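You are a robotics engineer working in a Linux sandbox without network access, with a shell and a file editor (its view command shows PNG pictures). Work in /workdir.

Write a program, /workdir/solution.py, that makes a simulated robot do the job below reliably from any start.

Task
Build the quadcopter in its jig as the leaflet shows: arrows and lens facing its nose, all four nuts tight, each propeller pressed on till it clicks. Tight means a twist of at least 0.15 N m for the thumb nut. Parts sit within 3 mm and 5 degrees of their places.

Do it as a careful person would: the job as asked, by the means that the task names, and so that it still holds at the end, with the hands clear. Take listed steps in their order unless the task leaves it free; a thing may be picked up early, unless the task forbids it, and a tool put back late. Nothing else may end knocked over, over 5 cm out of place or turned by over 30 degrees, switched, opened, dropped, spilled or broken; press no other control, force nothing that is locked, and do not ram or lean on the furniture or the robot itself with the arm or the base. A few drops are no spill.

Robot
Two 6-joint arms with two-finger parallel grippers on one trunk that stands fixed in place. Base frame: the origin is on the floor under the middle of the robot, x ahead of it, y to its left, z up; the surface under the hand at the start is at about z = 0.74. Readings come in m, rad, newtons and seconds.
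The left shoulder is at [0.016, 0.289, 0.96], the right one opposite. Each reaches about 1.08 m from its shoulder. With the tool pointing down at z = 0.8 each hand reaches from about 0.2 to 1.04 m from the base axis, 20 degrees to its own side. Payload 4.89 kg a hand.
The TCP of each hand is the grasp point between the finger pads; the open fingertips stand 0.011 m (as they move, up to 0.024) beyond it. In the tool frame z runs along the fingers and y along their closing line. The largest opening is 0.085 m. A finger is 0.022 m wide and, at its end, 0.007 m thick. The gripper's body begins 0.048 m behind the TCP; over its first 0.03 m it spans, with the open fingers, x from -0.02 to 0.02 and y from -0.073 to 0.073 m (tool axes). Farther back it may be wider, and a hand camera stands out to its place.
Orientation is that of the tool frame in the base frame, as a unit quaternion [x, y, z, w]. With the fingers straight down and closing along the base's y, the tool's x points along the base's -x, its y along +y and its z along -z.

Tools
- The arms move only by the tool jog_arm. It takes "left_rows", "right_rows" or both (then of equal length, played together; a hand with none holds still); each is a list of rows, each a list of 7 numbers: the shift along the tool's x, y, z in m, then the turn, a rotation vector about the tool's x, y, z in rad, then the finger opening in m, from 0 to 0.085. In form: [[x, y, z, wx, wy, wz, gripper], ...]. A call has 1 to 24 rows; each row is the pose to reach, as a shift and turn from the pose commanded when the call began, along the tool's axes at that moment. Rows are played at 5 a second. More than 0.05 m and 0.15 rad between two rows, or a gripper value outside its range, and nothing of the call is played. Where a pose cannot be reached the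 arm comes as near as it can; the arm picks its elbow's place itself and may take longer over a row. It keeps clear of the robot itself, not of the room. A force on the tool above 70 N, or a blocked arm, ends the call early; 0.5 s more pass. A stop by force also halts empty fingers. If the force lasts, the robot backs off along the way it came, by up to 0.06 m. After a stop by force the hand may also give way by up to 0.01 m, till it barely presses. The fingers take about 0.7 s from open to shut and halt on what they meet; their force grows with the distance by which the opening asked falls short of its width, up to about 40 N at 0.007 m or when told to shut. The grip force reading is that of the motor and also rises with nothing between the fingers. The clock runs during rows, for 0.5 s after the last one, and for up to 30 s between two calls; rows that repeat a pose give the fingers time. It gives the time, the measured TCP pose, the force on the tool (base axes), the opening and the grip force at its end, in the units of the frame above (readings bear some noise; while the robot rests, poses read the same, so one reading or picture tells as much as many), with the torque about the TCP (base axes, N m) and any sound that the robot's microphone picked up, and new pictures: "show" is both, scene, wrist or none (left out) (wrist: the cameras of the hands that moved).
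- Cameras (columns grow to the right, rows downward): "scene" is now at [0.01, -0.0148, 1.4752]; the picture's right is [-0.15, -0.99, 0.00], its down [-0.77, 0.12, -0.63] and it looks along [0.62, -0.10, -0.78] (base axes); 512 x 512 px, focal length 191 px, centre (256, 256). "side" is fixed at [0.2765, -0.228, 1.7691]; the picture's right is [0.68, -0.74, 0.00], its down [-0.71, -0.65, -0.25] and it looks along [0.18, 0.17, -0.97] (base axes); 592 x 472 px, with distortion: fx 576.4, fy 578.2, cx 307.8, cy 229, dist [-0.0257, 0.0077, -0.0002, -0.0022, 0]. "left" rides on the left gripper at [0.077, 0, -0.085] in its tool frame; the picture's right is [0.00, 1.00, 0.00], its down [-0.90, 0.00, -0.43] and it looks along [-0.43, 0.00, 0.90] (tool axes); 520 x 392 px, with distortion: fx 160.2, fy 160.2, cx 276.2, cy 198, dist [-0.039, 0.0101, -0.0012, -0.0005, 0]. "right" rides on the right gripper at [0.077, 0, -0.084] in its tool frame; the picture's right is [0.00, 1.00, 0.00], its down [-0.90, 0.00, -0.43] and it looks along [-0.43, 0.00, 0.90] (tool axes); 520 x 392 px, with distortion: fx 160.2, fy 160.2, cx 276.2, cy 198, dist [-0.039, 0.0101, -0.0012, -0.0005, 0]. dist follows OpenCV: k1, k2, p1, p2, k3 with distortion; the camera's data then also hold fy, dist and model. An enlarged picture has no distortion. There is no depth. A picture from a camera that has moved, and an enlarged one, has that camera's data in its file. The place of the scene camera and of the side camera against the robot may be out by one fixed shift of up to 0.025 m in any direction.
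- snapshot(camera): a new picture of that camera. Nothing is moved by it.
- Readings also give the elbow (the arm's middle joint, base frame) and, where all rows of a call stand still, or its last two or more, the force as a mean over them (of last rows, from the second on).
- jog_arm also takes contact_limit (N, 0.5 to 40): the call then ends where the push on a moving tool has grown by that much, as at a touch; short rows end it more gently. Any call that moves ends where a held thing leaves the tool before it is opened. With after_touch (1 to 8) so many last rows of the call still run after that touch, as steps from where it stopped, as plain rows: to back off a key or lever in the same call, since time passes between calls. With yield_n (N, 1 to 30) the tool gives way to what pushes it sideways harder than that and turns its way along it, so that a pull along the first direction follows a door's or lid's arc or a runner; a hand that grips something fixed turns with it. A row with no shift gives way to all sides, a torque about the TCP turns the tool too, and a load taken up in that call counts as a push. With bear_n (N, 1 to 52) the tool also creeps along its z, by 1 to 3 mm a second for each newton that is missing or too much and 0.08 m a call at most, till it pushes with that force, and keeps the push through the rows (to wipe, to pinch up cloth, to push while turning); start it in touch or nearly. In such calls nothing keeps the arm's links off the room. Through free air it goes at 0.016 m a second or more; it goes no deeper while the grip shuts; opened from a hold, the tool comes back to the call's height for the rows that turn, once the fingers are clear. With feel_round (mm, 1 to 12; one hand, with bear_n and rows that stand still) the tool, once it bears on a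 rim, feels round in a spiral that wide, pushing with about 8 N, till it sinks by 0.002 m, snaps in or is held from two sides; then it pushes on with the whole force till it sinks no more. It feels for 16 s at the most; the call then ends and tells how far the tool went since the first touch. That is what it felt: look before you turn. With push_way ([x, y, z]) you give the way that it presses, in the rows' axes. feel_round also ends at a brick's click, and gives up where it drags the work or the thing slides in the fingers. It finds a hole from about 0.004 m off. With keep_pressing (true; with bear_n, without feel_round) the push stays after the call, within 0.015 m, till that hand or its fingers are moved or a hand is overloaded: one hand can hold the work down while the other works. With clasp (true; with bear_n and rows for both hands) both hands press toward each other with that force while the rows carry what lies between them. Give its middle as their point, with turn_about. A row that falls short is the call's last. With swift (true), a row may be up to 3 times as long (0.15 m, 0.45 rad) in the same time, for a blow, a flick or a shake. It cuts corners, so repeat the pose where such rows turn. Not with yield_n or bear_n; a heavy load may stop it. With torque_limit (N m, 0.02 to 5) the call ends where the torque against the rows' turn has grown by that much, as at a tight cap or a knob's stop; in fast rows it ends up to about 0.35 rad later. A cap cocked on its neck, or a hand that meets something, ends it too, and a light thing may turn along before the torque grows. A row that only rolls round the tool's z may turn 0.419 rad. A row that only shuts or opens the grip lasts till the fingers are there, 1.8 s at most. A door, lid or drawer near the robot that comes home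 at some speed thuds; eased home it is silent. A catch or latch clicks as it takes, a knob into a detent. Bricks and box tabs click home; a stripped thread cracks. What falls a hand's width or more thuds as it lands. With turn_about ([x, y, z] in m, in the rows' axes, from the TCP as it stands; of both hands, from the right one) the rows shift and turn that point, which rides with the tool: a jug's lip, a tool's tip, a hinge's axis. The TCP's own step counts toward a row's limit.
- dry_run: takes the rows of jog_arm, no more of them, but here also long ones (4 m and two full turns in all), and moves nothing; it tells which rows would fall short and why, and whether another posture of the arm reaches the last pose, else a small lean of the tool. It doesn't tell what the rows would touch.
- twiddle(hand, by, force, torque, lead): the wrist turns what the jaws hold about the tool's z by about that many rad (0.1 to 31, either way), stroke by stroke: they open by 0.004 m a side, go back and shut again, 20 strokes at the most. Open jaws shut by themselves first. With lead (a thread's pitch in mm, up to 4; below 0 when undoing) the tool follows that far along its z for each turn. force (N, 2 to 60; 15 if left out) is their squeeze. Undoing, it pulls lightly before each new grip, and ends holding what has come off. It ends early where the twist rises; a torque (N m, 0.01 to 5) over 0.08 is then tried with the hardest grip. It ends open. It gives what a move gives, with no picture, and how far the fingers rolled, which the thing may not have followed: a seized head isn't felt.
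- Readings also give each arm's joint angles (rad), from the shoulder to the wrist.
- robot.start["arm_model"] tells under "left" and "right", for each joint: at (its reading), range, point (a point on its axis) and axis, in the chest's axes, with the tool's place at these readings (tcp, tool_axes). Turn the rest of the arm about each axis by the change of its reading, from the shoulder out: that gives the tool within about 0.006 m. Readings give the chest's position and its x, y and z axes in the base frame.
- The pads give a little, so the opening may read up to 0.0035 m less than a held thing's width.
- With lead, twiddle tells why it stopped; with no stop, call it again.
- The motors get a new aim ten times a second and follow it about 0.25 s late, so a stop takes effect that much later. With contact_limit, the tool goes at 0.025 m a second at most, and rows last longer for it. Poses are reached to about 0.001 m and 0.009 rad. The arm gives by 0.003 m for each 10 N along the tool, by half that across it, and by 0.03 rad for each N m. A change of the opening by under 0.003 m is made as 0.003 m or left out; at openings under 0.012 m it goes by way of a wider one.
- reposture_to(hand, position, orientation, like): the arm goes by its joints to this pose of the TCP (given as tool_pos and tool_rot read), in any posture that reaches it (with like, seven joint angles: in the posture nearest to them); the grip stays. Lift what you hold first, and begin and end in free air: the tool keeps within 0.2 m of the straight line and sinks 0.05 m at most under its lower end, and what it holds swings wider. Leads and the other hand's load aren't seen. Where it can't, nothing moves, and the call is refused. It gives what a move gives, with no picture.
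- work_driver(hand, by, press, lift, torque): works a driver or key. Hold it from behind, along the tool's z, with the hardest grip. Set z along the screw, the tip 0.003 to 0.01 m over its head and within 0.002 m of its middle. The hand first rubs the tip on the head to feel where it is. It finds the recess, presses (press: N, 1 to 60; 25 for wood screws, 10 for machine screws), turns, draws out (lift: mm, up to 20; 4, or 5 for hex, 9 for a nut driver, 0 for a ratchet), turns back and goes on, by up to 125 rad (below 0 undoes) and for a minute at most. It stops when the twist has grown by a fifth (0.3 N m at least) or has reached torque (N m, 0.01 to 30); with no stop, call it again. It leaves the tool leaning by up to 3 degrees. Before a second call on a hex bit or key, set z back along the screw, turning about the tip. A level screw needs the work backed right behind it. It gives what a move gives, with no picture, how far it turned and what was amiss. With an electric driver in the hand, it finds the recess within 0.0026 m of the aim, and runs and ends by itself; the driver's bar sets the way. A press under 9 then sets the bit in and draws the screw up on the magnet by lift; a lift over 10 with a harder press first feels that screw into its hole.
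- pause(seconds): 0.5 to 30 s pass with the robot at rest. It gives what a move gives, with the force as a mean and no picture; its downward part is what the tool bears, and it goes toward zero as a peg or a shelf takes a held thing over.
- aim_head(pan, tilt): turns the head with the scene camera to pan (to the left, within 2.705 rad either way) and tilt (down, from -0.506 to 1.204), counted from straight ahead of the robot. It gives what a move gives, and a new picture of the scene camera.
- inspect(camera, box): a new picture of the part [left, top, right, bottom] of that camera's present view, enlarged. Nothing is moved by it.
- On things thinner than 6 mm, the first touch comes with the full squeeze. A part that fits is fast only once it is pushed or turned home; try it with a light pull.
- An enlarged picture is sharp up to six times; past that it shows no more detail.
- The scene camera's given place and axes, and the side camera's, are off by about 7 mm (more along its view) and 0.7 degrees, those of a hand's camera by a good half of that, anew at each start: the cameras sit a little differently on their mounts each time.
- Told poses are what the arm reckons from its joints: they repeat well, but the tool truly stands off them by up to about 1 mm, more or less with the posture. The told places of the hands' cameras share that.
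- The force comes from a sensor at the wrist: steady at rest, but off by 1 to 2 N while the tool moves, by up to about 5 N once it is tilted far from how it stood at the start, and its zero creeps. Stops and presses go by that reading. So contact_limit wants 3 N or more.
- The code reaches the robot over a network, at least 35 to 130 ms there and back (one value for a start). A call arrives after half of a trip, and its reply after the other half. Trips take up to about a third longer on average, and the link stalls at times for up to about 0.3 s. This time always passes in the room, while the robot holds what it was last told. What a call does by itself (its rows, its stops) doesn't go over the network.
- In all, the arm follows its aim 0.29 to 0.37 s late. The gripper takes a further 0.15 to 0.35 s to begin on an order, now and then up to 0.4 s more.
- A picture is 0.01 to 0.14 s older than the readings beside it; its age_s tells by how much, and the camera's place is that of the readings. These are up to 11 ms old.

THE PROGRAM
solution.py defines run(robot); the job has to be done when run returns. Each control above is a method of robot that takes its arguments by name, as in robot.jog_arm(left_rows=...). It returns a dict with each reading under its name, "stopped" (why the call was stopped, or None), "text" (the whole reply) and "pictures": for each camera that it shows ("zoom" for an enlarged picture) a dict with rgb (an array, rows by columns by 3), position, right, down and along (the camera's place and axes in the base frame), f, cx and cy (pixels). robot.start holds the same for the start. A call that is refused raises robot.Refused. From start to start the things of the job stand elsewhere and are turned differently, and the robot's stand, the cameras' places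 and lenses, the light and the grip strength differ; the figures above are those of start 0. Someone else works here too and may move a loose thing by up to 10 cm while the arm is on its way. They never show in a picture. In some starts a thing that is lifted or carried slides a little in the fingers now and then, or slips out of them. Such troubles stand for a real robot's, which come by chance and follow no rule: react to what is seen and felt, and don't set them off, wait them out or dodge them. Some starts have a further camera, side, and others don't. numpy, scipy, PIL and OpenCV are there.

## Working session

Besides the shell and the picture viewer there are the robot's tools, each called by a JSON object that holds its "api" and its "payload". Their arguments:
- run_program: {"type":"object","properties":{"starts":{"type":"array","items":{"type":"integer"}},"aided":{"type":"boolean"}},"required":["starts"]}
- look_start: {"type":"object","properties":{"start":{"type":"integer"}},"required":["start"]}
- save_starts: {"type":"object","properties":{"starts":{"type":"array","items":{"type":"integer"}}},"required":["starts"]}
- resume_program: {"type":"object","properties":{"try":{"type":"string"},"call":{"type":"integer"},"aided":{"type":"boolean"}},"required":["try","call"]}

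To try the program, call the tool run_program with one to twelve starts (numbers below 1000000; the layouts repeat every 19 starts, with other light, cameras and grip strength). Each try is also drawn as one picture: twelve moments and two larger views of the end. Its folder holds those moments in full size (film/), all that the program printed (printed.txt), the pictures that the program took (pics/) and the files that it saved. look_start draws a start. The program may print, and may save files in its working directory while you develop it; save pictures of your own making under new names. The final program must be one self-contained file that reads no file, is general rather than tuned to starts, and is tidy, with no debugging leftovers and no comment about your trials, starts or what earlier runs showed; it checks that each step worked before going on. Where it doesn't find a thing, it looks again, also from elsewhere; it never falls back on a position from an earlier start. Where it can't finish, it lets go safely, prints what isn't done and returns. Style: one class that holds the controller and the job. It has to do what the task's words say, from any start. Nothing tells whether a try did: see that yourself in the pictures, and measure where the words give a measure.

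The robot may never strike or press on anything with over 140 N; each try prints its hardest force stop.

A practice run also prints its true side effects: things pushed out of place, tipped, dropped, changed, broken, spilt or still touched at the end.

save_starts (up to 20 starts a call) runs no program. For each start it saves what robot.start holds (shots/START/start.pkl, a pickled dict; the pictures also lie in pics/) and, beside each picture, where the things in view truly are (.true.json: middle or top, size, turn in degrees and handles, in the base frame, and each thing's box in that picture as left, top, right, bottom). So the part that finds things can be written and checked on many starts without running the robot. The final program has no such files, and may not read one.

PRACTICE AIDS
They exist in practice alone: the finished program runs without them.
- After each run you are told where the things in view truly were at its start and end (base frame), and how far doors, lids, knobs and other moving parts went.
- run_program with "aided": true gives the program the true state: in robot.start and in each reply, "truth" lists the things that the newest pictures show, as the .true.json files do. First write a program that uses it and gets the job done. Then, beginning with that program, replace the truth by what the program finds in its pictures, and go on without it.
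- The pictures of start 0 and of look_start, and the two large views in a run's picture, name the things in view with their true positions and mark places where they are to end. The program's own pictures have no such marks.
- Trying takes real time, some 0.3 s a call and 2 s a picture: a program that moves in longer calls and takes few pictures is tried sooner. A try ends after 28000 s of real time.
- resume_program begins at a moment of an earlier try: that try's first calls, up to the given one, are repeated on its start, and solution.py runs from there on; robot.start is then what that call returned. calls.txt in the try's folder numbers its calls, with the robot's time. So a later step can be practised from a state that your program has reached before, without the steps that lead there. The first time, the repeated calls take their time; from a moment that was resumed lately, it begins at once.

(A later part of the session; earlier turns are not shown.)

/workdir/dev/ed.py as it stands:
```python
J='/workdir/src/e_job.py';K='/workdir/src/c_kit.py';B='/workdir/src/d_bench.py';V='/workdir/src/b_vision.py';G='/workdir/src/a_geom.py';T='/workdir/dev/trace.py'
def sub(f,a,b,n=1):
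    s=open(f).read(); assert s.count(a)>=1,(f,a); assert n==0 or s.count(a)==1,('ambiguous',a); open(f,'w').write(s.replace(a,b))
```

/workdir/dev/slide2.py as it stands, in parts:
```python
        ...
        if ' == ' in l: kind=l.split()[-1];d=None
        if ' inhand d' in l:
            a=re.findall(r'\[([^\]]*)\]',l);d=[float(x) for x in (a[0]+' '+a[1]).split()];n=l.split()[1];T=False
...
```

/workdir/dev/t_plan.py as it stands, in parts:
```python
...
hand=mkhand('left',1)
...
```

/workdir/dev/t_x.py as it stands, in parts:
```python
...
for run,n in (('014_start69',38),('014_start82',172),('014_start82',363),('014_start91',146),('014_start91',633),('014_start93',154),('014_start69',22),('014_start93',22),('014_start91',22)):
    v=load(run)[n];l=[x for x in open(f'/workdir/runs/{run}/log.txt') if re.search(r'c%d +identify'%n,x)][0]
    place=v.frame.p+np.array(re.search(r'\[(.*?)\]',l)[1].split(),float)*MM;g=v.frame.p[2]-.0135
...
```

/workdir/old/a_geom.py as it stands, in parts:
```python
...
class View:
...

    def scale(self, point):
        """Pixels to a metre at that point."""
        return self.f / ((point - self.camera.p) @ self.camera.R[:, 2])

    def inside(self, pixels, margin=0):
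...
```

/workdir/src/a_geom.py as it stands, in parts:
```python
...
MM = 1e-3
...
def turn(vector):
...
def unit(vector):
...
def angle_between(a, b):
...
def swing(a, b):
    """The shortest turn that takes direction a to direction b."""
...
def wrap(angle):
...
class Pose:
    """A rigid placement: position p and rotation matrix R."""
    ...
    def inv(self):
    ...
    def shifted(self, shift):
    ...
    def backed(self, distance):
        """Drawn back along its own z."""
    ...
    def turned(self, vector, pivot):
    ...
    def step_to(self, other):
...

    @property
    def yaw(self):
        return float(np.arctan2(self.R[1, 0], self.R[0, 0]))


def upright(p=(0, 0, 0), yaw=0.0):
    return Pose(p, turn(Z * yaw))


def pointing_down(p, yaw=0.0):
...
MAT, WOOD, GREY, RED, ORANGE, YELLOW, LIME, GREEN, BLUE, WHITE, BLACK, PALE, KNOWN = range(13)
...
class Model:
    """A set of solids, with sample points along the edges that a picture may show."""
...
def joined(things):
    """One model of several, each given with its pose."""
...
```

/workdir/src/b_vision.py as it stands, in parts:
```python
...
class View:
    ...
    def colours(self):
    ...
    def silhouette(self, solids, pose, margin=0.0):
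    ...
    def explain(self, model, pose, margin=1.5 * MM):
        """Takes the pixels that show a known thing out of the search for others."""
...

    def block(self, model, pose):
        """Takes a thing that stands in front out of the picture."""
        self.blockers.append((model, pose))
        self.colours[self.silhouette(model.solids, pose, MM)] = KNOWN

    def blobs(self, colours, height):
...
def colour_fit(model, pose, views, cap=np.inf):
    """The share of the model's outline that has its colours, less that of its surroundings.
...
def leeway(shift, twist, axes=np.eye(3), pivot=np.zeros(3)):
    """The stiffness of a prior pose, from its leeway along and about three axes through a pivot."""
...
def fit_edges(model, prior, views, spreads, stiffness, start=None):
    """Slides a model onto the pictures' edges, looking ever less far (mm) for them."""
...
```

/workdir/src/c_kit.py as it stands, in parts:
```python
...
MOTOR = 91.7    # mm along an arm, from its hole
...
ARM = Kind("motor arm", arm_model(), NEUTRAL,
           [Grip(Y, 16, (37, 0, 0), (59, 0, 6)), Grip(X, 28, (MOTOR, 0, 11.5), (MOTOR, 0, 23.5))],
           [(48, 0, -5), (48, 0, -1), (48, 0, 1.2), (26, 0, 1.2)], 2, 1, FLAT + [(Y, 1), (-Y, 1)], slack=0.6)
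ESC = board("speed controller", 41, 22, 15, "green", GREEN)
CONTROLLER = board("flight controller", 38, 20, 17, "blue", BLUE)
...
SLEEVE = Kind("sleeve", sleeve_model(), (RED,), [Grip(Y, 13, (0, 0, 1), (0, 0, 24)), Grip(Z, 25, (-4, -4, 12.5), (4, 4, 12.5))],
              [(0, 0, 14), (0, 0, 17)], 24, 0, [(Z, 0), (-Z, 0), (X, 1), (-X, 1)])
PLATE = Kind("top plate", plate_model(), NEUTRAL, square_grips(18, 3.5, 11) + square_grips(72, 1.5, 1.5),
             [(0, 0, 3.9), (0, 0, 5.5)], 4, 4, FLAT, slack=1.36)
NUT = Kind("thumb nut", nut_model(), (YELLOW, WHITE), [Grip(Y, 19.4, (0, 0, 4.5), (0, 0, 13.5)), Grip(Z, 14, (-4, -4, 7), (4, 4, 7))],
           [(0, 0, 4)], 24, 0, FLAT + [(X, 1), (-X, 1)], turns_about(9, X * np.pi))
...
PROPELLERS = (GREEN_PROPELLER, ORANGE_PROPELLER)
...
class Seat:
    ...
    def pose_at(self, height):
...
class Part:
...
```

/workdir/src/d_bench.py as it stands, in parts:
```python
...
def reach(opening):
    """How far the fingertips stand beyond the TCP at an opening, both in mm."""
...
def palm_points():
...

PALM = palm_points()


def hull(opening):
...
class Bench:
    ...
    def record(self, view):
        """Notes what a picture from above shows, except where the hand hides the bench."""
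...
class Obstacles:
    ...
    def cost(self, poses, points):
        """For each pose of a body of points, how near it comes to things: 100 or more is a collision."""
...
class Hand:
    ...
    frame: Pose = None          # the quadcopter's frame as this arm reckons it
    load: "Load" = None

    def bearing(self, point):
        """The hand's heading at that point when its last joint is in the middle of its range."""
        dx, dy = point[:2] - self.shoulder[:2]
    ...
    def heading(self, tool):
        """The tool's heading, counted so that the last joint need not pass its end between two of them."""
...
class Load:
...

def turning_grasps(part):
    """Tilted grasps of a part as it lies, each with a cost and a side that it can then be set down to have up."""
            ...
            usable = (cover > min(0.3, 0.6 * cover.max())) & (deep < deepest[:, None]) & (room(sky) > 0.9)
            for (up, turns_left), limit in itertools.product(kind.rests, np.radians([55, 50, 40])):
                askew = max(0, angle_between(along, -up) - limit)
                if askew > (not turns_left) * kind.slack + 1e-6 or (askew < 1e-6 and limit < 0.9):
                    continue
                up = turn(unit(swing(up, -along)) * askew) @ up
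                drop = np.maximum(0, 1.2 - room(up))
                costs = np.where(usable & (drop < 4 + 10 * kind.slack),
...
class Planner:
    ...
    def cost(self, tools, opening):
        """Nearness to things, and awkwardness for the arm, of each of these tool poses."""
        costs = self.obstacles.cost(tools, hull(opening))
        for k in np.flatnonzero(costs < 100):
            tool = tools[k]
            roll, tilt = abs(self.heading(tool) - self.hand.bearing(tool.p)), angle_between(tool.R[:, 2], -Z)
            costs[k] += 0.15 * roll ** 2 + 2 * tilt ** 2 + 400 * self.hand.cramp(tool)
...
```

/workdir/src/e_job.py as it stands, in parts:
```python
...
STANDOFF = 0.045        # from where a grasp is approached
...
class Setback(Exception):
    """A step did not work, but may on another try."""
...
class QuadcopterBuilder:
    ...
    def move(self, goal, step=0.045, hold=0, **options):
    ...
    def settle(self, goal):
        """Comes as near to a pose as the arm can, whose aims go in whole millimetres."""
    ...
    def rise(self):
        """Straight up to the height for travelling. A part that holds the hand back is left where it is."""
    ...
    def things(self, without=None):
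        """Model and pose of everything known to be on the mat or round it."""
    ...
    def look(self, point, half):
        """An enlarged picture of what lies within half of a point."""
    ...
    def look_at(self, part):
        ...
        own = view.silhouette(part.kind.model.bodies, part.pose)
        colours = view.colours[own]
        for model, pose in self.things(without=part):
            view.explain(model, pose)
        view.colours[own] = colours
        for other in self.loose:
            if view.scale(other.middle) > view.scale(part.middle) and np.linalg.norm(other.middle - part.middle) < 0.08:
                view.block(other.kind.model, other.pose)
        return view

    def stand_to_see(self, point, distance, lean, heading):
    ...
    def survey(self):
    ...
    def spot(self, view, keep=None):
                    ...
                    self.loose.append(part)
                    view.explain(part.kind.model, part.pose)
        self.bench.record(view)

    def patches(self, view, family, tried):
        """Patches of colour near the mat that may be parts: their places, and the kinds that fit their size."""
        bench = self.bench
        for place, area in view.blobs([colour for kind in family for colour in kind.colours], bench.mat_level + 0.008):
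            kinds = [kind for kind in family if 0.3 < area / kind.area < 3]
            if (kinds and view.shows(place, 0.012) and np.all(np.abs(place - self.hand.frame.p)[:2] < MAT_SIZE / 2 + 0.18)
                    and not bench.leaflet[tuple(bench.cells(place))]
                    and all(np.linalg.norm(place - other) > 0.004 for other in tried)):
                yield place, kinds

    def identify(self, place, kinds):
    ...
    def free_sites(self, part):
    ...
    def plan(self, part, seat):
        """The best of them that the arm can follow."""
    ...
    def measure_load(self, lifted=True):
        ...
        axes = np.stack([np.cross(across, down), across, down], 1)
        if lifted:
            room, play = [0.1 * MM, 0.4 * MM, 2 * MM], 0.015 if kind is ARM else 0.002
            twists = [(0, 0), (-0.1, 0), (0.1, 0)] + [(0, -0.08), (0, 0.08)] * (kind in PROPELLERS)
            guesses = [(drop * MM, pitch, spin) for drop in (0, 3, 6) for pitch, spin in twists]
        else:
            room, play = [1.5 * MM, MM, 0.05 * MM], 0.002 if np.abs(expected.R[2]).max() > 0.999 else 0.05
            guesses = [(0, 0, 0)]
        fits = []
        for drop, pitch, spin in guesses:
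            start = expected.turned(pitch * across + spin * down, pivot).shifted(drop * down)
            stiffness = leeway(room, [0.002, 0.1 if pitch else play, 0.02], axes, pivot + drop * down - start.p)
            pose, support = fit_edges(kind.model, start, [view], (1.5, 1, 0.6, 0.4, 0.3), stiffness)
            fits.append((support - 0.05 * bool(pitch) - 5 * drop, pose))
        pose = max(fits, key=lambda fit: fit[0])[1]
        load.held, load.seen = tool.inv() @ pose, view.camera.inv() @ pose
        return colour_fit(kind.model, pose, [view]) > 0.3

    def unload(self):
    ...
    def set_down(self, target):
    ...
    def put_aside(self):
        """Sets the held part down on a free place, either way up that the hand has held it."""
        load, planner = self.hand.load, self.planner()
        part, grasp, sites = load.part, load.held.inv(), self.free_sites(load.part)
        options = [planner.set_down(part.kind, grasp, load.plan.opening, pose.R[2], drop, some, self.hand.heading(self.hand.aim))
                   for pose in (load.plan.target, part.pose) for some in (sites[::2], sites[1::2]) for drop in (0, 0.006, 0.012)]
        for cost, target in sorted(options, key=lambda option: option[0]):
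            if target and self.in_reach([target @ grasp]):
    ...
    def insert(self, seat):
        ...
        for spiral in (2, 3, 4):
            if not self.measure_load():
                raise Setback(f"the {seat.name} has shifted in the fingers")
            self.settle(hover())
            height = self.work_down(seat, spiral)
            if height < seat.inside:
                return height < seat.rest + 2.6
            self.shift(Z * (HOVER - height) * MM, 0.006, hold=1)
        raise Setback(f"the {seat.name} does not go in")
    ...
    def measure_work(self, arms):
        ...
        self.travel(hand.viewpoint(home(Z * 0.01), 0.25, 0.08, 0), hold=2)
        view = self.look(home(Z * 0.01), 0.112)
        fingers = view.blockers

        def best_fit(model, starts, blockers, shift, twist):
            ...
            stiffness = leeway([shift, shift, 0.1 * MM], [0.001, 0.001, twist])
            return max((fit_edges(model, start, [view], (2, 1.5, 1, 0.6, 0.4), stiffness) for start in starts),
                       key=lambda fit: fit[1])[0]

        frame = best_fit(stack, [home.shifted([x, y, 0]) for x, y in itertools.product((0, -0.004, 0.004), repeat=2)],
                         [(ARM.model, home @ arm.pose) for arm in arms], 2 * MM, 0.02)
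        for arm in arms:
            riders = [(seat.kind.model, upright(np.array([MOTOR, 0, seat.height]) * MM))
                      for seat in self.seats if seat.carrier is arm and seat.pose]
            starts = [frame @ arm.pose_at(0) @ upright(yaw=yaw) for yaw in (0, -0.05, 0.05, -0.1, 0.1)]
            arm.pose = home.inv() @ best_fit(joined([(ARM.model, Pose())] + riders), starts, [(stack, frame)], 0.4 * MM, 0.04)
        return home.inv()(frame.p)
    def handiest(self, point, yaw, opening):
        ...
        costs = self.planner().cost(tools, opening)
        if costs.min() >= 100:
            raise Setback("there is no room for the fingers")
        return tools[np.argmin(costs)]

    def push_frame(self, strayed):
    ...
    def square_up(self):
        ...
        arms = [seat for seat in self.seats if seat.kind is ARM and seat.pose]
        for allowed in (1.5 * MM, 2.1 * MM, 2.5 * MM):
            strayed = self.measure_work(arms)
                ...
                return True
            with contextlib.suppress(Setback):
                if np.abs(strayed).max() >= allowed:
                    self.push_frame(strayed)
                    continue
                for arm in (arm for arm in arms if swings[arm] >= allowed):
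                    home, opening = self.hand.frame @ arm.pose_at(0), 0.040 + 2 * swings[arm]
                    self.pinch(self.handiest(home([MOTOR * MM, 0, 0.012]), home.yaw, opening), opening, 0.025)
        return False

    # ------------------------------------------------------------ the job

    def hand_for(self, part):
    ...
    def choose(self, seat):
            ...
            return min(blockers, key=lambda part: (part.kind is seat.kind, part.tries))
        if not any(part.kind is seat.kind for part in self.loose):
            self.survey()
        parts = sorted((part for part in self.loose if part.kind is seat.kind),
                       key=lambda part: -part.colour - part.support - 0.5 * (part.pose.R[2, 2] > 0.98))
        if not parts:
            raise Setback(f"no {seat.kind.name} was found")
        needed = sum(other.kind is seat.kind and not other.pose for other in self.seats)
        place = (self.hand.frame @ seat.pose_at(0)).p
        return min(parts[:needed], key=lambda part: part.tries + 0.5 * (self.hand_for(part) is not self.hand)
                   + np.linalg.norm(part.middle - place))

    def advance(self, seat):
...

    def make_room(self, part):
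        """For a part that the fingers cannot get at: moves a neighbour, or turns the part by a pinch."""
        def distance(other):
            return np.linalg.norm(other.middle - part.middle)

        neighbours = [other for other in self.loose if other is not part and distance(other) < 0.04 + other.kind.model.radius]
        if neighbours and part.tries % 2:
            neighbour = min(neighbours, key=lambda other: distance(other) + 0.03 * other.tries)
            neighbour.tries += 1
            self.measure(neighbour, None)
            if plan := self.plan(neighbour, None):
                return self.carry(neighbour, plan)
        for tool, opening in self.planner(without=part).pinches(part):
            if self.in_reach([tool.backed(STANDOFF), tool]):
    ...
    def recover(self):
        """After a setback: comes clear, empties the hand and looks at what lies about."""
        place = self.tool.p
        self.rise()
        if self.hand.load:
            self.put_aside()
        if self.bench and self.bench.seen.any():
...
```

View /workdir/view/m.png

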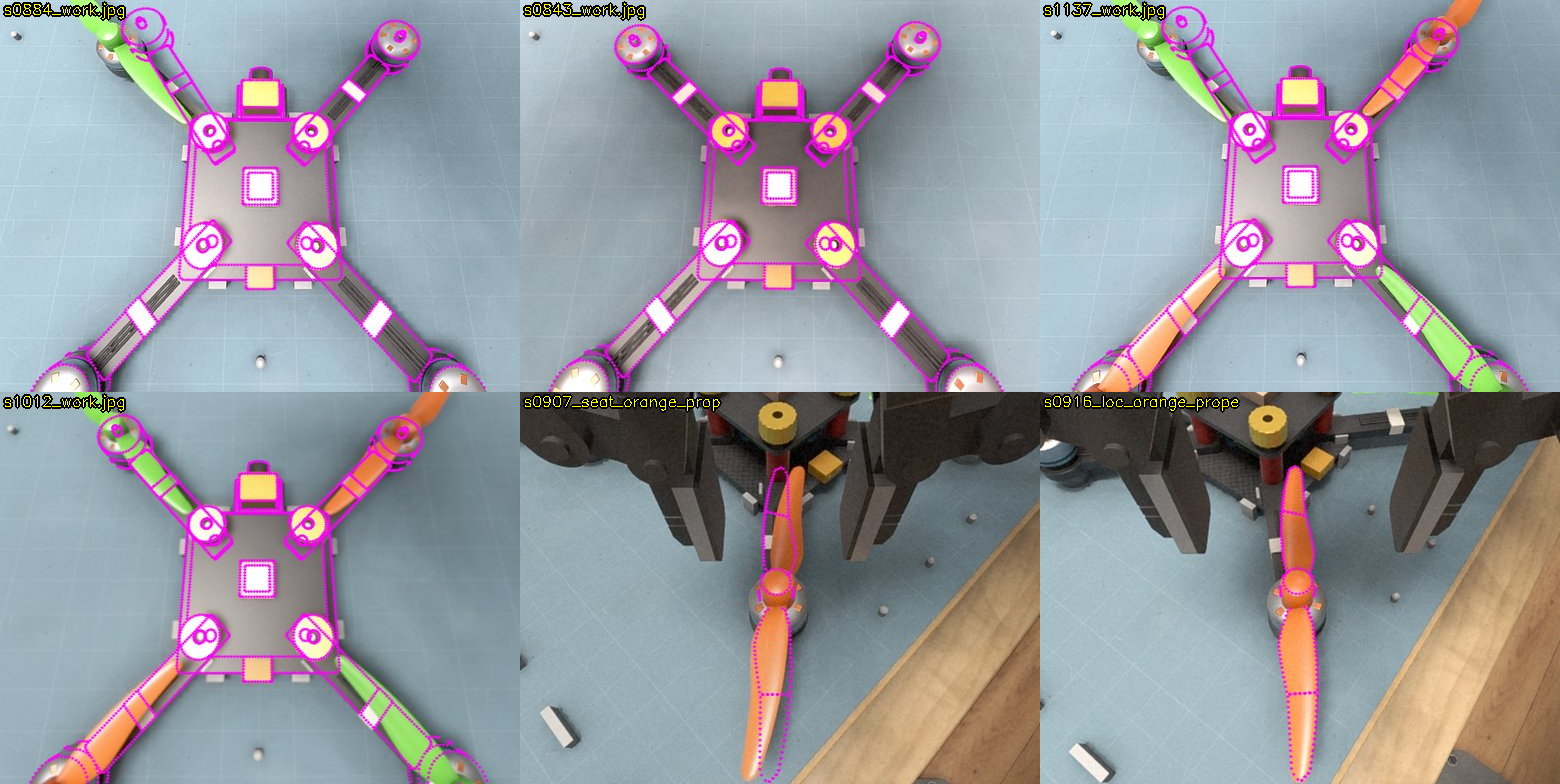

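```bash
cd /workdir && grep "identify" runs/015_start106/log.txt | grep -v "no:" | awk '$1<930' | cut -c1-140 | tail -12; grep -h "identify" runs/015_*/log.txt | grep -v "no:" | grep "top plate\|motor arm" | sed 's/.*\] \(top plate\|motor arm\)/\1/' | awk '{print}' | sort | awk '{c=$(NF-2); sub("c","",c); s=$(NF-1); sub("s","",s); if (c+s<1.15) print}' | cut -c1-110 | head -40; sed -n '/^class Solid/,/^class Skin/p' src/a_geom.py | sed -n '/def hides/,/def covers/p' | head -24
```

```text
  85.5 c60     identify [  0.5 255.7  -6. ] motor arm [-4.4 299.8 -5.2] tilt 0.0 yaw -90.0 c0.70 s0.58 l0.54
  85.5 c61     identify [ 52.1 257.1  -6. ] motor arm [48.3 300.8 -6.5] tilt 0.5 yaw -89.6 c0.58 s0.64 l0.49
  85.5 c62     identify [-51.7 122.2  -6. ] speed controller [-51.2 122.1 -13.4] tilt 0.0 yaw -74.8 c0.93 s0.59 l0.13
  85.5 c63     identify [-153.6  213.4   -6. ] sleeve [-154.4 215.8 -27.5] tilt 0.0 yaw 0.0 c0.91 s0.49 l0.33
  92.2 c66     identify [132.6 303.3  -6. ] sleeve [130.9 298.9 -14.3] tilt 0.0 yaw 0.0 c0.95 s0.56 l0.41
  92.2 c67     identify [136.6 118.8  -6. ] sleeve [134.0 118.4 -14.3] tilt 0.0 yaw 0.0 c0.91 s0.47 l1.66
  96.9 c72     identify [-154.2  206.9   -6. ] sleeve [-155.0 204.8 -27.7] tilt 0.0 yaw 0.0 c0.89 s0.49 l0.35
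 289.2 c186    identify [ 60.7 127.8  -6. ] motor arm [110.2 67.9 46.8] tilt 80.5 yaw 139.1 c0.57 s0.39 l0.22
 425.2 c282    identify [-156.5  208.6   -6. ] sleeve [-153.6 210.0 -14.2] tilt 0.0 yaw 0.0 c0.86 s0.66 l0.38
 460.6 c309    identify [-208.1  204.6   -6. ] top plate [-227.3 182.1 -15.7] tilt 180.0 yaw 179.8 c0.53 s0.29 l0.98
 460.6 c310    identify [-210.7  229.5   -6. ] motor arm [-169.2 235.7 99.2] tilt 116.9 yaw -157.6 c0.71 s0.29 l0.01
 502.0 c333    identify [-214.9  349.2   -6. ] top plate [-204.8 332.0 22.9] tilt 145.2 yaw -157.6 c0.63 s0.33 l0.29
motor arm [-169.2 235.7 99.2] tilt 116.9 yaw -157.6 c0.71 s0.29 l0.01
motor arm [-2.5 302.1 -8.8] tilt 0.1 yaw -89.3 c0.73 s0.36 l0.45
motor arm [-2.7 301.6 -9.1] tilt 0.1 yaw -89.9 c0.71 s0.42 l0.67
motor arm [-3.0 301.6 -9.2] tilt 0.1 yaw -89.9 c0.69 s0.45 l0.68
motor arm [-5.2 298.6 -2.4] tilt 0.2 yaw -90.0 c0.65 s0.46 l0.61
motor arm [-5.8 297.8 -3.0] tilt 0.0 yaw -90.0 c0.67 s0.44 l0.67
motor arm [-5.9 297.6 -2.6] tilt 0.1 yaw -90.0 c0.65 s0.44 l0.38
motor arm [110.2 67.9 46.8] tilt 80.5 yaw 139.1 c0.57 s0.39 l0.22
motor arm [18.2 267.3 85.7] tilt 79.6 yaw 120.5 c0.50 s0.34 l0.13
motor arm [21.6 231.4 78.9] tilt 77.2 yaw 104.5 c0.50 s0.53 l0.47
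motor arm [31.0 -205.7 53.0] tilt 50.8 yaw -64.5 c0.69 s0.33 l0.05
motor arm [47.6 302.7 -11.1] tilt 0.1 yaw -90.1 c0.82 s0.30 l0.46
motor arm [52.8 302.4 -11.1] tilt 24.5 yaw -92.5 c0.67 s0.40 l0.22
top plate [-14.1 237.7 29.6] tilt 121.0 yaw -77.1 c0.49 s0.36 l0.01
top plate [-14.3 241.1 28.4] tilt 120.9 yaw 53.2 c0.60 s0.31 l0.04
top plate [-18.8 239.2 28.0] tilt 73.4 yaw -129.6 c0.48 s0.38 l0.06
top plate [-204.2 191.0 25.8] tilt 142.2 yaw 24.0 c0.78 s0.36 l0.53
top plate [-204.8 332.0 22.9] tilt 145.2 yaw -157.6 c0.63 s0.33 l0.29
top plate [-208.0 193.6 21.5] tilt 147.5 yaw 18.0 c0.70 s0.34 l0.18
top plate [-217.0 182.9 -4.9] tilt 154.0 yaw -172.6 c0.60 s0.33 l0.31
top plate [-225.8 220.5 7.5] tilt 180.0 yaw -0.1 c0.58 s0.44 l0.19
top plate [-227.3 182.1 -15.7] tilt 180.0 yaw 179.8 c0.53 s0.29 l0.98
top plate [24.1 243.6 34.1] tilt 64.3 yaw -78.9 c0.44 s0.41 l0.12
top plate [29.7 240.4 33.2] tilt 128.6 yaw 45.6 c0.57 s0.37 l0.09
top plate [29.8 244.4 23.7] tilt 50.1 yaw 112.3 c0.47 s0.36 l0.14
top plate [5.5 265.8 25.8] tilt 85.0 yaw -56.6 c0.62 s0.39 l0.12
top plate [89.2 -280.8 -7.1] tilt 0.1 yaw 90.1 c0.57 s0.43 l0.12
    def hides(self, points, eye):
        """Which points have this solid between them and the eye."""
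        start = points @ self.normals.T - self.levels + 0.08 * MM
        rate = (eye - points) @ self.normals.T
        rate = np.where(np.abs(rate) < 1e-9, 1e-9, rate)
        cut = -start / rate
        enter = np.maximum(np.where(rate < 0, cut, 0).max(1), 0)
        return enter < np.where(rate > 0, cut, 1).min(1)


class Model:
    """A set of solids, with sample points along the edges that a picture may show."""

    def __init__(self, solids, spacing=1.0):
        self.solids = solids
        self.bodies = [s for s in solids if not s.flat]
        self.corners = np.concatenate([s.corners for s in solids])
        self.centre = (self.corners.min(0) + self.corners.max(0)) / 2
        self.radius = np.linalg.norm(self.corners - self.centre, axis=1).max()
        rows = []
        for solid in solids:
            for a, b, n1, n2 in solid.segments():
                counts = np.maximum(1, np.round(np.linalg.norm(b - a, axis=1) / (spacing * MM))).astype(int)
                edge = np.repeat(np.arange(len(a)), counts)
```

```bash
cd /workdir && cp -r src old/src_015 && python - <<'E'
import sys; sys.path.insert(0,'dev')
from ed import *
# --- vision: depth, partial blocking
sub(V,'''    def scale(self, point):
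        """Pixels to a metre at that point."""
        return self.f / max((point - self.camera.p) @ self.camera.R[:, 2], 0.05)
''','''    def depth(self, points):
        return (points - self.camera.p) @ self.camera.R[:, 2]

    def scale(self, point):
        """Pixels to a metre at that point."""
        return self.f / max(self.depth(point), 0.05)
''')
sub(V,'''    def block(self, model, pose):
        """Takes a thing that stands in front out of the picture."""
        self.blockers.append((model, pose))
        self.colours[self.silhouette(model.solids, pose, MM)] = KNOWN
''','''    def block(self, model, pose, depth=np.inf):
        """Takes a thing out of the picture, or those of its solids that lie wholly before a depth."""
        mask = self.silhouette([s for s in model.bodies if 0.005 < self.depth(pose(s.corners)).max() < depth], pose, MM)
        if mask.any():
            self.blockers.append((model, pose))
            self.colours[mask] = KNOWN
''')
sub(J,'''        colours = view.colours[own]
        for model, pose in self.things(without=part):
            view.explain(model, pose)
        view.colours[own] = colours
        for other in self.loose:
            if view.scale(other.middle) > view.scale(part.middle) and np.linalg.norm(other.middle - part.middle) < 0.08:
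                view.block(other.kind.model, other.pose)
        return view
''','''        colours, depth = view.colours[own], view.depth(part.middle)
        for model, pose in self.things(without=part):
            view.explain(model, pose)
        view.colours[own] = colours
        for model, pose in self.things(without=part):
            view.block(model, pose, depth)
        for other in self.loose:
            if view.depth(other.middle) < depth and np.linalg.norm(other.middle - part.middle) < 0.08:
                view.block(other.kind.model, other.pose)
        return view
''')
# --- planner: sight line, missteps, eased
sub(B,'''PALM = palm_points()
''','''PALM = palm_points()
SIGHT = np.concatenate([np.linspace([77, 0, -85], [14, y, -4], 20) for y in (-10, 0, 10)]).astype(np.float32) * MM
''')
sub(B,'''    load: "Load" = None

''','''    load: "Load" = None
    missteps: list = field(default_factory=list)    # tool poses at which something went wrong

''')
sub(B,'''        """Nearness to things, and awkwardness for the arm, of each of these tool poses."""
        costs = self.obstacles.cost(tools, hull(opening))
        for k in np.flatnonzero(costs < 100):
            tool = tools[k]
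''','''        """For each of these tool poses: nearness to things, a hidden view of the fingers, awkwardness and earlier trouble."""
        costs = self.obstacles.cost(tools, hull(opening)) + 8 * (self.obstacles.cost(tools, SIGHT) >= 100)
        for k in np.flatnonzero(costs < 100):
            tool = tools[k]
            costs[k] += 3 * sum(np.linalg.norm(tool.p - other.p) < 0.012 and np.sum(tool.R * other.R) > 2.9
                                for other in self.hand.missteps)
''')
sub(B,'''def turning_grasps(part):''','''def eased(up, along, limit):
    """The side nearest to up that a held part can have on top if the tool leans by limit at most, and by how much it misses."""
    askew = max(0, angle_between(along, -up) - limit)
    return turn(unit(swing(up, -along)) * askew) @ up, askew


def turning_grasps(part):''')
sub(B,'''            for (up, turns_left), limit in itertools.product(kind.rests, np.radians([55, 50, 40])):
                askew = max(0, angle_between(along, -up) - limit)
                if askew > (not turns_left) * kind.slack + 1e-6 or (askew < 1e-6 and limit < 0.9):
                    continue
                up = turn(unit(swing(up, -along)) * askew) @ up
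''','''            for (rest, turns_left), limit in itertools.product(kind.rests, np.radians([55, 50, 40])):
                up, askew = eased(rest, along, limit)
                if askew > (not turns_left or kind is ARM) * kind.slack + 1e-6 or (askew < 1e-6 and limit < 0.9):
                    continue
''')
sub(K,'slack=0.6)','slack=0.65)')
sub(K,'''    @property
    def likely(self):
        return bool(self.colour > 0.42 and self.support > 0.15 and self.colour + self.support > 0.8)
''','''    @property
    def merit(self):
        return self.colour + self.support

    @property
    def likely(self):
        return bool(self.colour > 0.42 and self.support > 0.15 and self.merit > 0.8)
''')
# --- job
sub(J,'''                    view.explain(part.kind.model, part.pose)
        self.bench.record(view)
''','''                    view.explain(part.kind.model, part.pose)
        surplus = [part for kind in wanted for part in self.ranked(kind)[self.needed(kind):]]
        self.loose = [part for part in self.loose if part is keep or part not in surplus or part.merit > 1.25]
        self.bench.record(view)

    def needed(self, kind):
        return sum(seat.kind is kind and not seat.pose for seat in self.seats)

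    def ranked(self, kind):
        """The loose parts of a kind, those first that are the least in doubt."""
        return sorted((part for part in self.loose if part.kind is kind),
                      key=lambda part: -part.merit - 0.3 * (part.pose.R[2, 2] > 0.98))
''')
sub(J,'''        if not any(part.kind is seat.kind for part in self.loose):
            self.survey()
        parts = sorted((part for part in self.loose if part.kind is seat.kind),
                       key=lambda part: -part.colour - part.support - 0.5 * (part.pose.R[2, 2] > 0.98))
        if not parts:
            raise Setback(f"no {seat.kind.name} was found")
        needed = sum(other.kind is seat.kind and not other.pose for other in self.seats)
        place = (self.hand.frame @ seat.pose_at(0)).p
        return min(parts[:needed], key=lambda part: part.tries + 0.5 * (self.hand_for(part) is not self.hand)
                   + np.linalg.norm(part.middle - place))
''','''        if not self.ranked(seat.kind):
            self.survey()
        if not (parts := self.ranked(seat.kind)[:self.needed(seat.kind)]):
            raise Setback(f"no {seat.kind.name} was found")
        place = (self.hand.frame @ seat.pose_at(0)).p
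        return min(parts, key=lambda part: part.tries + 0.5 * (self.hand_for(part) is not self.hand)
                   + np.linalg.norm(part.middle - place))
''')
sub(J,'''        if lifted:
            room, play = [0.1 * MM, 0.4 * MM, 2 * MM], 0.015 if kind is ARM else 0.002
            twists = [(0, 0), (-0.1, 0), (0.1, 0)] + [(0, -0.08), (0, 0.08)] * (kind in PROPELLERS)
            guesses = [(drop * MM, pitch, spin) for drop in (0, 3, 6) for pitch, spin in twists]
        else:
            room, play = [1.5 * MM, MM, 0.05 * MM], 0.002 if np.abs(expected.R[2]).max() > 0.999 else 0.05
            guesses = [(0, 0, 0)]
        fits = []
        for drop, pitch, spin in guesses:
            start = expected.turned(pitch * across + spin * down, pivot).shifted(drop * down)
            stiffness = leeway(room, [0.002, 0.1 if pitch else play, 0.02], axes, pivot + drop * down - start.p)
            pose, support = fit_edges(kind.model, start, [view], (1.5, 1, 0.6, 0.4, 0.3), stiffness)
            fits.append((support - 0.05 * bool(pitch) - 5 * drop, pose))
        pose = max(fits, key=lambda fit: fit[0])[1]
        load.held, load.seen = tool.inv() @ pose, view.camera.inv() @ pose
        return colour_fit(kind.model, pose, [view]) > 0.3
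''','''        guesses, play = [(0, 0, 0)], 0.002 if np.abs(expected.R[2]).max() > 0.999 else 0.05
        if lifted:
            twists = [(0, 0), (-0.1, 0), (0.1, 0)] + [(0, spin) for spin in (-0.2, -0.1, 0.1, 0.2)] * (kind in PROPELLERS)
            guesses, play = [(drop * MM, pitch, spin) for drop in (0, 2.5, 5.5) for pitch, spin in twists], 0.002
            if kind is ARM:
                motor_down = np.sign(axes[:, 0] @ -expected.R[:, 0])
                guesses, play = guesses + [(2 * MM, pitch * motor_down, 0) for pitch in np.arange(0.2, 1.9, 0.1)], 0.015
        fits = []
        for drop, pitch, spin in guesses:
            start = expected.turned(pitch * across + spin * down, pivot).shifted(drop * down)
            room = np.array([0.1, 0.4, 1.5 if drop else 0.3] if lifted else [1.5, 1, 0.05]) * MM
            stiffness = leeway(room, [0.002, 0.1 if pitch else play, 0.04 if spin else 0.02], axes, pivot + drop * down - start.p)
            pose, support = fit_edges(kind.model, start, [view], (1.5, 1, 0.6, 0.4, 0.3), stiffness)
            colour = colour_fit(kind.model, pose, [view])
            fits.append((support + 0.4 * colour - 0.08 * bool(pitch) - 0.03 * bool(drop), colour, pose))
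        _, colour, pose = max(fits, key=lambda fit: fit[0])
        load.held, load.seen = tool.inv() @ pose, view.camera.inv() @ pose
        return colour > 0.3
''')
sub(J,'''        """Sets the held part down on a free place, either way up that the hand has held it."""
        load, planner = self.hand.load, self.planner()
        part, grasp, sites = load.part, load.held.inv(), self.free_sites(load.part)
        options = [planner.set_down(part.kind, grasp, load.plan.opening, pose.R[2], drop, some, self.hand.heading(self.hand.aim))
                   for pose in (load.plan.target, part.pose) for some in (sites[::2], sites[1::2]) for drop in (0, 0.006, 0.012)]
''','''        """Sets the held part down on a free place, the way up that it was or was to be, or as near to that as it can."""
        load, planner = self.hand.load, self.planner()
        part, grasp, sites = load.part, load.held.inv(), self.free_sites(load.part)
        ups = [eased(pose.R[2], grasp.R[:, 2], limit)[0] for pose, limit in ((load.plan.target, 0.96), (part.pose, 0.85))]
        options = [planner.set_down(part.kind, grasp, load.plan.opening, up, drop, some, self.hand.heading(self.hand.aim))
                   for up in ups for some in (sites[::2], sites[1::2]) for drop in (0, 0.006, 0.012)]
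''')
sub(J,'''            if not self.measure_load():
                raise Setback(f"the {seat.name} has shifted in the fingers")
            self.settle(hover())
            height = self.work_down(seat, spiral)
            if height < seat.inside:
                return height < seat.rest + 2.6
''','''            if not self.measure_load() or load.held.R[2, 2] > -0.98:
                raise Setback(f"the {seat.name} has shifted in the fingers")
            self.settle(hover())
            height = self.work_down(seat, spiral)
            if height < seat.inside:
                if seat.carrier and self.measure_load():
                    pose = self.tool @ load.held
                    self.move(self.hand.aim.turned(Z * wrap(load.plan.target.yaw - pose.yaw), pose.p))
                return height < seat.rest + 2.6
''')
sub(J,'''        view = self.look(home(Z * 0.01), 0.112)
''','''        view = self.look(home(Z * 0.02), 0.12)
''')
sub(J,'''            return max((fit_edges(model, start, [view], (2, 1.5, 1, 0.6, 0.4), stiffness) for start in starts),
                       key=lambda fit: fit[1])[0]
''','''            return max((fit_edges(model, start, [view], (2, 1.5, 1, 0.6, 0.4), stiffness) for start in starts),
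                       key=lambda fit: fit[1] - 0.5 * abs(wrap(fit[0].yaw - starts[0].yaw)))[0]
''')
sub(J,'itertools.product((0, -0.004, 0.004), repeat=2)','itertools.product((0, -0.004, 0.004, -0.008, 0.008), repeat=2)')
sub(J,'''            riders = [(seat.kind.model, upright(np.array([MOTOR, 0, seat.height]) * MM))
                      for seat in self.seats if seat.carrier is arm and seat.pose]
''','''            hubs = [(Model(seat.kind.model.solids[:2]), upright(np.array([MOTOR, 0, seat.height]) * MM))
                    for seat in self.seats if seat.carrier is arm and seat.pose]
''')
sub(J,'joined([(ARM.model, Pose())] + riders)','joined([(ARM.model, Pose())] + hubs)')
sub(J,'''        if costs.min() >= 100:
            raise Setback("there is no room for the fingers")
''','''        if costs.min() >= 100:
            self.clear_round(point, 0.05)
            raise Setback("there is no room for the fingers")
''')
sub(J,'for allowed in (1.5 * MM, 2.1 * MM, 2.5 * MM):','for allowed in (1.8 * MM, 2.2 * MM, 2.5 * MM):')
sub(J,'''            with contextlib.suppress(Setback):
                if np.abs(strayed).max() >= allowed:
                    self.push_frame(strayed)
                    continue
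                for arm in (arm for arm in arms if swings[arm] >= allowed):
                    home, opening = self.hand.frame @ arm.pose_at(0), 0.040 + 2 * swings[arm]
                    self.pinch(self.handiest(home([MOTOR * MM, 0, 0.012]), home.yaw, opening), opening, 0.025)
''','''            try:
                if np.abs(strayed).max() >= allowed:
                    self.push_frame(strayed)
                    continue
                for arm in (arm for arm in arms if swings[arm] >= allowed):
                    home, opening = self.hand.frame @ arm.pose_at(0), 0.040 + 2 * swings[arm]
                    self.pinch(self.handiest(home([MOTOR * MM, 0, 0.012]), home.yaw, opening), opening, 0.025)
            except Setback:
                self.recover()
''')
sub(J,'''    def make_room(self, part):
        """For a part that the fingers cannot get at: moves a neighbour, or turns the part by a pinch."""
        def distance(other):
            return np.linalg.norm(other.middle - part.middle)

        neighbours = [other for other in self.loose if other is not part and distance(other) < 0.04 + other.kind.model.radius]
        if neighbours and part.tries % 2:
            neighbour = min(neighbours, key=lambda other: distance(other) + 0.03 * other.tries)
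            neighbour.tries += 1
            self.measure(neighbour, None)
            if plan := self.plan(neighbour, None):
                return self.carry(neighbour, plan)
''','''    def clear_round(self, point, radius, without=None):
        """Moves away the loose part that is nearest to a point. Tells whether there was one to move."""
        gaps = {part: np.linalg.norm(part.middle - point) for part in self.loose if part is not without}
        near = [part for part, gap in gaps.items() if gap < radius + part.kind.model.radius]
        if part := min(near, key=lambda part: gaps[part] + 0.03 * part.tries, default=None):
            part.tries += 1
            self.measure(part, None)
            if plan := self.plan(part, None):
                self.carry(part, plan)
                return True
        return False

    def make_room(self, part):
        """For a part that the fingers cannot get at: moves a neighbour, or turns the part by a pinch."""
        if part.tries % 2 and self.clear_round(part.middle, 0.04, without=part):
            return
''')
sub(J,'''        place = self.tool.p
        self.rise()
''','''        place = self.tool.p
        self.hand.missteps.append(self.tool.backed(-STANDOFF))
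        self.rise()
''')
E
grep -n "def unit" -A4 src/a_geom.py; grep -n "def swing" -A8 src/a_geom.py; cat dev/t_mc.py | cut -c1-220
```

```text
31:def unit(vector):
32-    return vector / np.maximum(np.linalg.norm(vector, axis=-1, keepdims=True), 1e-12)
33-
34-
35-def angle_between(a, b):
39:def swing(a, b):
40-    """The shortest turn that takes direction a to direction b."""
41-    axis = np.cross(a, b)
42-    if np.linalg.norm(axis) < 1e-9:
43-        axis = np.cross(a, X if abs(a[0]) < 0.9 else Y)
44-    return unit(axis) * angle_between(a, b)
45-
46-
47-def wrap(angle):
from t_plan import *
import t_plan
def reachable(h,tool):
    W=tool.backed(.243).p
    return np.linalg.norm(W[:2]-h.shoulder[:2])>np.interp(W[2],[1.01,1.12],[.272,.215]) and tool.p[0]>.2 and W[0]>.13
def trial(kind,up,rng,jx,where):
    frame=upright([jx,rng.uniform(-.12,.08),.7675]);bench=Bench(frame);bench.seen[:]=True
    t_plan.frame=frame
    yaw=rng.uniform(0,2*np.pi);gap=rng.uniform(.3,12) if where=='edge' else rng.uniform(12,30)
    y=rng.uniform(-330,330);sx=rng.choice([-1,1]) if where=='edge' else -1
    pose=rest(kind,up,[0,y],yaw,bench.table_level)
    c=pose(kind.model.points);c=c[c[:,2]<bench.mat_level+.0005]
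    pose=pose.shifted(X*(sx*(153+gap)*MM-(sx*np.min(sx*(c[:,0]-frame.p[0])))))
    part=Part(kind,pose);h=mkhand(*(('left',1) if part.middle[1]>0 else ('right',-1)));h.frame=frame
    O=Obstacles(bench,[(FRAME.model,frame)]);P=Planner(O,h)
    seat=[s for s in leaflet_steps() if s.kind is kind][0]
    t=time.time()
    pl=P.to_seat(part,frame@seat.pose_at(seat.height))
    ok=lambda p:reachable(h,p.pick) and reachable(h,p.target@p.grasp) and O.cost([e.backed(d) for e in(p.pick,p.target@p.grasp) for d in(.022,.045)],hull(p.opening)).max()<100
    good=[p for p in pl if ok(p)]
    if not good: good=[p for p in P.to_bench(part,O.free_sites(kind.model.radius,part.middle,[])) if ok(p)]
    return part,gap,(min(good,key=lambda p:p.cost) if good else None),time.time()-t,h
if __name__=='__main__':
  N=int(sys.argv[1]);t48=np.array([np.sin(.846),0,np.cos(.846)])
  cases=[(NUT,Z),(NUT,-Z),(NUT,X),(NUT,t48),(SLEEVE,Z),(SLEEVE,X),(CAMERA,Z),(CAMERA,-Z),(CAMERA,X),(CAMERA,Y),(CAMERA,turn(-Y*.85)@Z),(ESC,Z)]
  for kind,up in [cases[int(a)] for a in sys.argv[2:]] or cases:
    for where,jx in(('edge',.52),('body',.41)):
        rng=np.random.default_rng(1);R=[trial(kind,up,rng,jx,where) for _ in range(N)]
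        print(kind.name,up,where,'ok %d/%d'%(sum(r[2] is not None for r in R),N),'direct',sum(bool(r[2] and r[2].fits) for r in R),'t %.1f'%np.max([r[3] for r in R]),
              'fails(gap,x,y)',[(round(r[1]),round(float(r[0].middle[0]),2),round(float(r[0].middle[1]),2)) for r in R if not r[2]][:6],flush=True)
```

```bash
cd /workdir && cat > dev/t_inh2.py <<'E'
from rv import *
import re
KINDS={k.name:k for k in(ARM,ESC,CONTROLLER,CAMERA,SLEEVE,PLATE,NUT,*PROPELLERS)}
class Fake(QuadcopterBuilder):
    def __init__(s): s.loose=[];s.seats=[];s.hand=type('H',(),{})()
    tool=property(lambda s:s.v.tool)
    def look(s,*a): s.v.__dict__.pop('colours',None); return s.v
    def things(s,without=None): return []
def cases(run):
    L=open(f'/workdir/runs/{run}/log.txt').read().split('\n');out=[]
    for l in L:
        if ' chose ' in l: kind=KINDS[re.search(r'chose \w+ (.*?) \[',l).group(1)]
        if ' plan cost' in l: tip=np.array(re.search(r'tip \[(.*?)\]',l).group(1).split(),float)
        if 'gripped d' in l: g=int(l.split()[1][1:]);first=True
        if 'inhand d' in l and first: out.append((kind,tip,g,int(l.split()[1][1:]),l[l.index('d ['):]));first=False
    return out
for run in sys.argv[1:]:
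    V=load(run);F=Fake()
    for kind,tip,g,h,old in cases(run):
        F.v=V[g];F.hand.frame=F.v.frame;best=None
        for yaw in around(2 if kind in(ARM,CAMERA) or kind in PROPELLERS else 4 if kind in (ESC,CONTROLLER) else 1):
            F.v=V[g];F.hand.load=Load(Part(kind,Pose()),None,pointing_down((tip+Z*reach(kind.grips[0].width))*MM,yaw).inv())
            F.measure_load(False);L=F.hand.load;pose=F.tool@L.held
            sc=colour_fit(kind.model,pose,[F.v])+fit_edges(kind.model,pose,[F.v],(.4,),leeway(1e-5,1e-5))[1]
            if not best or sc>best[0]: best=(sc,L)
        F.hand.load=L=best[1];F.v=V[h];before=L.held;t=time.time();ok=F.measure_load();d=before.step_to(L.held)
        if np.abs(d[:3]).max()>1e-3 or np.abs(d[3:]).max()>.02 or not ok: print(run,h,kind.name,ok,d[:3]*1e3,np.degrees(d[3:]),'c%.2f t%.1f'%(colour_fit(kind.model,F.tool@L.held,[F.v]),time.time()-t),'| old',old[:44],flush=True)
E
(python dev/t_inh2.py 015_start106 015_start100 015_start96 015_start102 > /tmp/a.txt &  python dev/t_inh2.py 015_start103 015_start109 015_start113 015_start108 > /tmp/b.txt; wait); cat /tmp/a.txt /tmp/b.txt | cut -c5-190
```

```text
start106 113 motor arm True [-30.21   0.41 -41.96] [-0.19 68.76  0.22] c0.75 t0.5 | old d [-0.1  0.9  2. ] [-0.2  0.   0.3] own c0.5
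start106 269 motor arm True [ 0.67 -0.54  0.05] [ 0.12  1.87 -0.21] c0.71 t0.5 | old d [ 0.7 -0.6 -0.3] [ 0.1  2.1 -0.2] own c0.9
start106 1064 orange propeller True [ 0.04 -0.24  0.33] [-0.04 -0.   -4.35] c0.98 t0.4 | old d [ 0.  -0.3  0.2] [-0.  -0.  -4.2] own c0.9
start100 177 motor arm True [-0.24  1.02 -0.03] [-0.23 -0.21 -0.17] c0.74 t0.6 | old d [-0.2  1.   0.1] [-0.2 -0.1 -0.2] own c0.8
start96 141 motor arm True [ 1.09 -0.74  0.3 ] [ 0.13 -0.29  0.12] c0.69 t0.5 | old d [ 1.1 -0.8  0.1] [0.1 0.  0.1] own c0.87 s
start96 225 motor arm True [ 0.38 -0.67 -1.61] [ 0.02 -1.98  0.3 ] c0.67 t0.5 | old d [ 0.4 -0.8 -1.2] [ 0.  -1.9  0.4] own c0.7
start96 314 flight controller True [-0.13 -0.38  4.1 ] [-0.    0.   -0.03] c0.84 t0.3 | old d [-0.2 -0.4  4.2] [-0.   0.  -0.1] own c0.8
start96 867 green propeller True [ 0.12  0.06 -0.33] [-0.06  0.11  7.32] c0.88 t0.4 | old d [ 0.1 -0.1 -0.9] [-0.1  0.1  7.1] own c0.8
start96 932 orange propeller True [-0.13  0.61  0.02] [ 0.06  0.03 10.15] c0.93 t0.4 | old d [-0.   1.2  0.7] [ 0.   0.  -1.3] own c0.0
start96 980 orange propeller True [-0.37  0.39  2.7 ] [-0.05  0.02  0.03] c0.96 t0.4 | old d [-0.4  0.4  2.5] [-0.1  0.   0. ] own c0.9
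start102 200 motor arm True [-0.35 -1.02 -0.6 ] [ 0.06 -0.32  0.56] c0.60 t0.5 | old d [-0.4 -0.9 -0.2] [ 0.1 -0.2  0.4] own c0.7
start102 255 speed controller True [ 1.2  -0.07  0.14] [0.12 0.18 0.05] c0.81 t0.2 | old d [ 1.2 -0.1  0.1] [0.1 0.2 0.1] own c0.81 s
start102 373 camera True [-1.27  0.28 -0.15] [ 0.03 -0.24 -0.26] c1.03 t0.2 | old d [-1.3  0.3 -0.1] [ 0.  -0.2 -0.1] own c1.0
start102 401 sleeve True [-0.55  0.4  -0.3 ] [ 0.12 -1.56  0.01] c1.01 t0.2 | old d [-0.5  0.4 -0.3] [ 0.1 -1.4 -0.1] own c1.0
start103 276 speed controller True [ 0.04  1.08 -0.37] [-0.07 -0.13 -0.03] c0.81 t0.2 | old d [ 0.   1.1 -0.3] [-0.1 -0.1 -0. ] own c0.8
start103 305 flight controller True [-0.06  0.1   4.7 ] [ 0.04  0.1  -0.34] c0.88 t0.2 | old d [-0.   0.1  4.7] [ 0.   0.1 -0.3] own c0.8
start103 365 sleeve True [-0.14  1.21 -0.04] [ 0.06 -0.03 -0.25] c0.99 t0.2 | old d [-0.2  1.2  0. ] [ 0.1 -0.1 -0.3] own c0.9
start103 856 orange propeller True [-0.05 -0.83  0.09] [ 0.05 -0.04 -7.05] c0.97 t0.4 | old d [-0.  -0.6 -1.3] [ 0.  -0.  -7.1] own c0.9
start109 125 motor arm True [-0.12 -1.21 -0.19] [ 0.07 -0.23 -0.2 ] c0.75 t0.6 | old d [-0.1 -1.2 -0.2] [ 0.1 -0.3 -0.2] own c0.9
start109 176 motor arm True [-0.43  1.39 -0.45] [-0.01 -0.27 -0.63] c0.60 t0.6 | old d [-0.4  1.4 -0.2] [-0.  -0.1 -0.6] own c0.7
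start109 322 sleeve True [-0.28 -1.12  0.18] [ 0.03 -0.    0.14] c0.97 t0.2 | old d [-0.3 -1.1  0.2] [0.  0.  0.1] own c0.98 s
start113 166 motor arm True [-0.21 -0.22 -1.11] [ 0.01  1.45 -0.03] c0.71 t0.6 | old d [-0.3 -0.2 -0.7] [ 0.   1.4 -0. ] own c0.8
start113 359 camera True [ 0.01 -0.42  3.19] [-0.    0.    0.17] c0.99 t0.2 | old d [0.1 0.1 3.4] [0.  0.  0.6] own c0.99 s0.6
start113 488 sleeve True [-0.35  0.67  0.65] [ 0.07 -2.06  0.03] c0.98 t0.2 | old d [0.3 0.7 0.7] [ 0.1  0.1 -0. ] own c0.98 s
start108 438 sleeve True [-0.53  0.38  0.46] [-0.13 -1.75  0.01] c1.00 t0.2 | old d [-0.6  0.4  0.5] [-0.1 -1.8 -0. ] own c1.0
```

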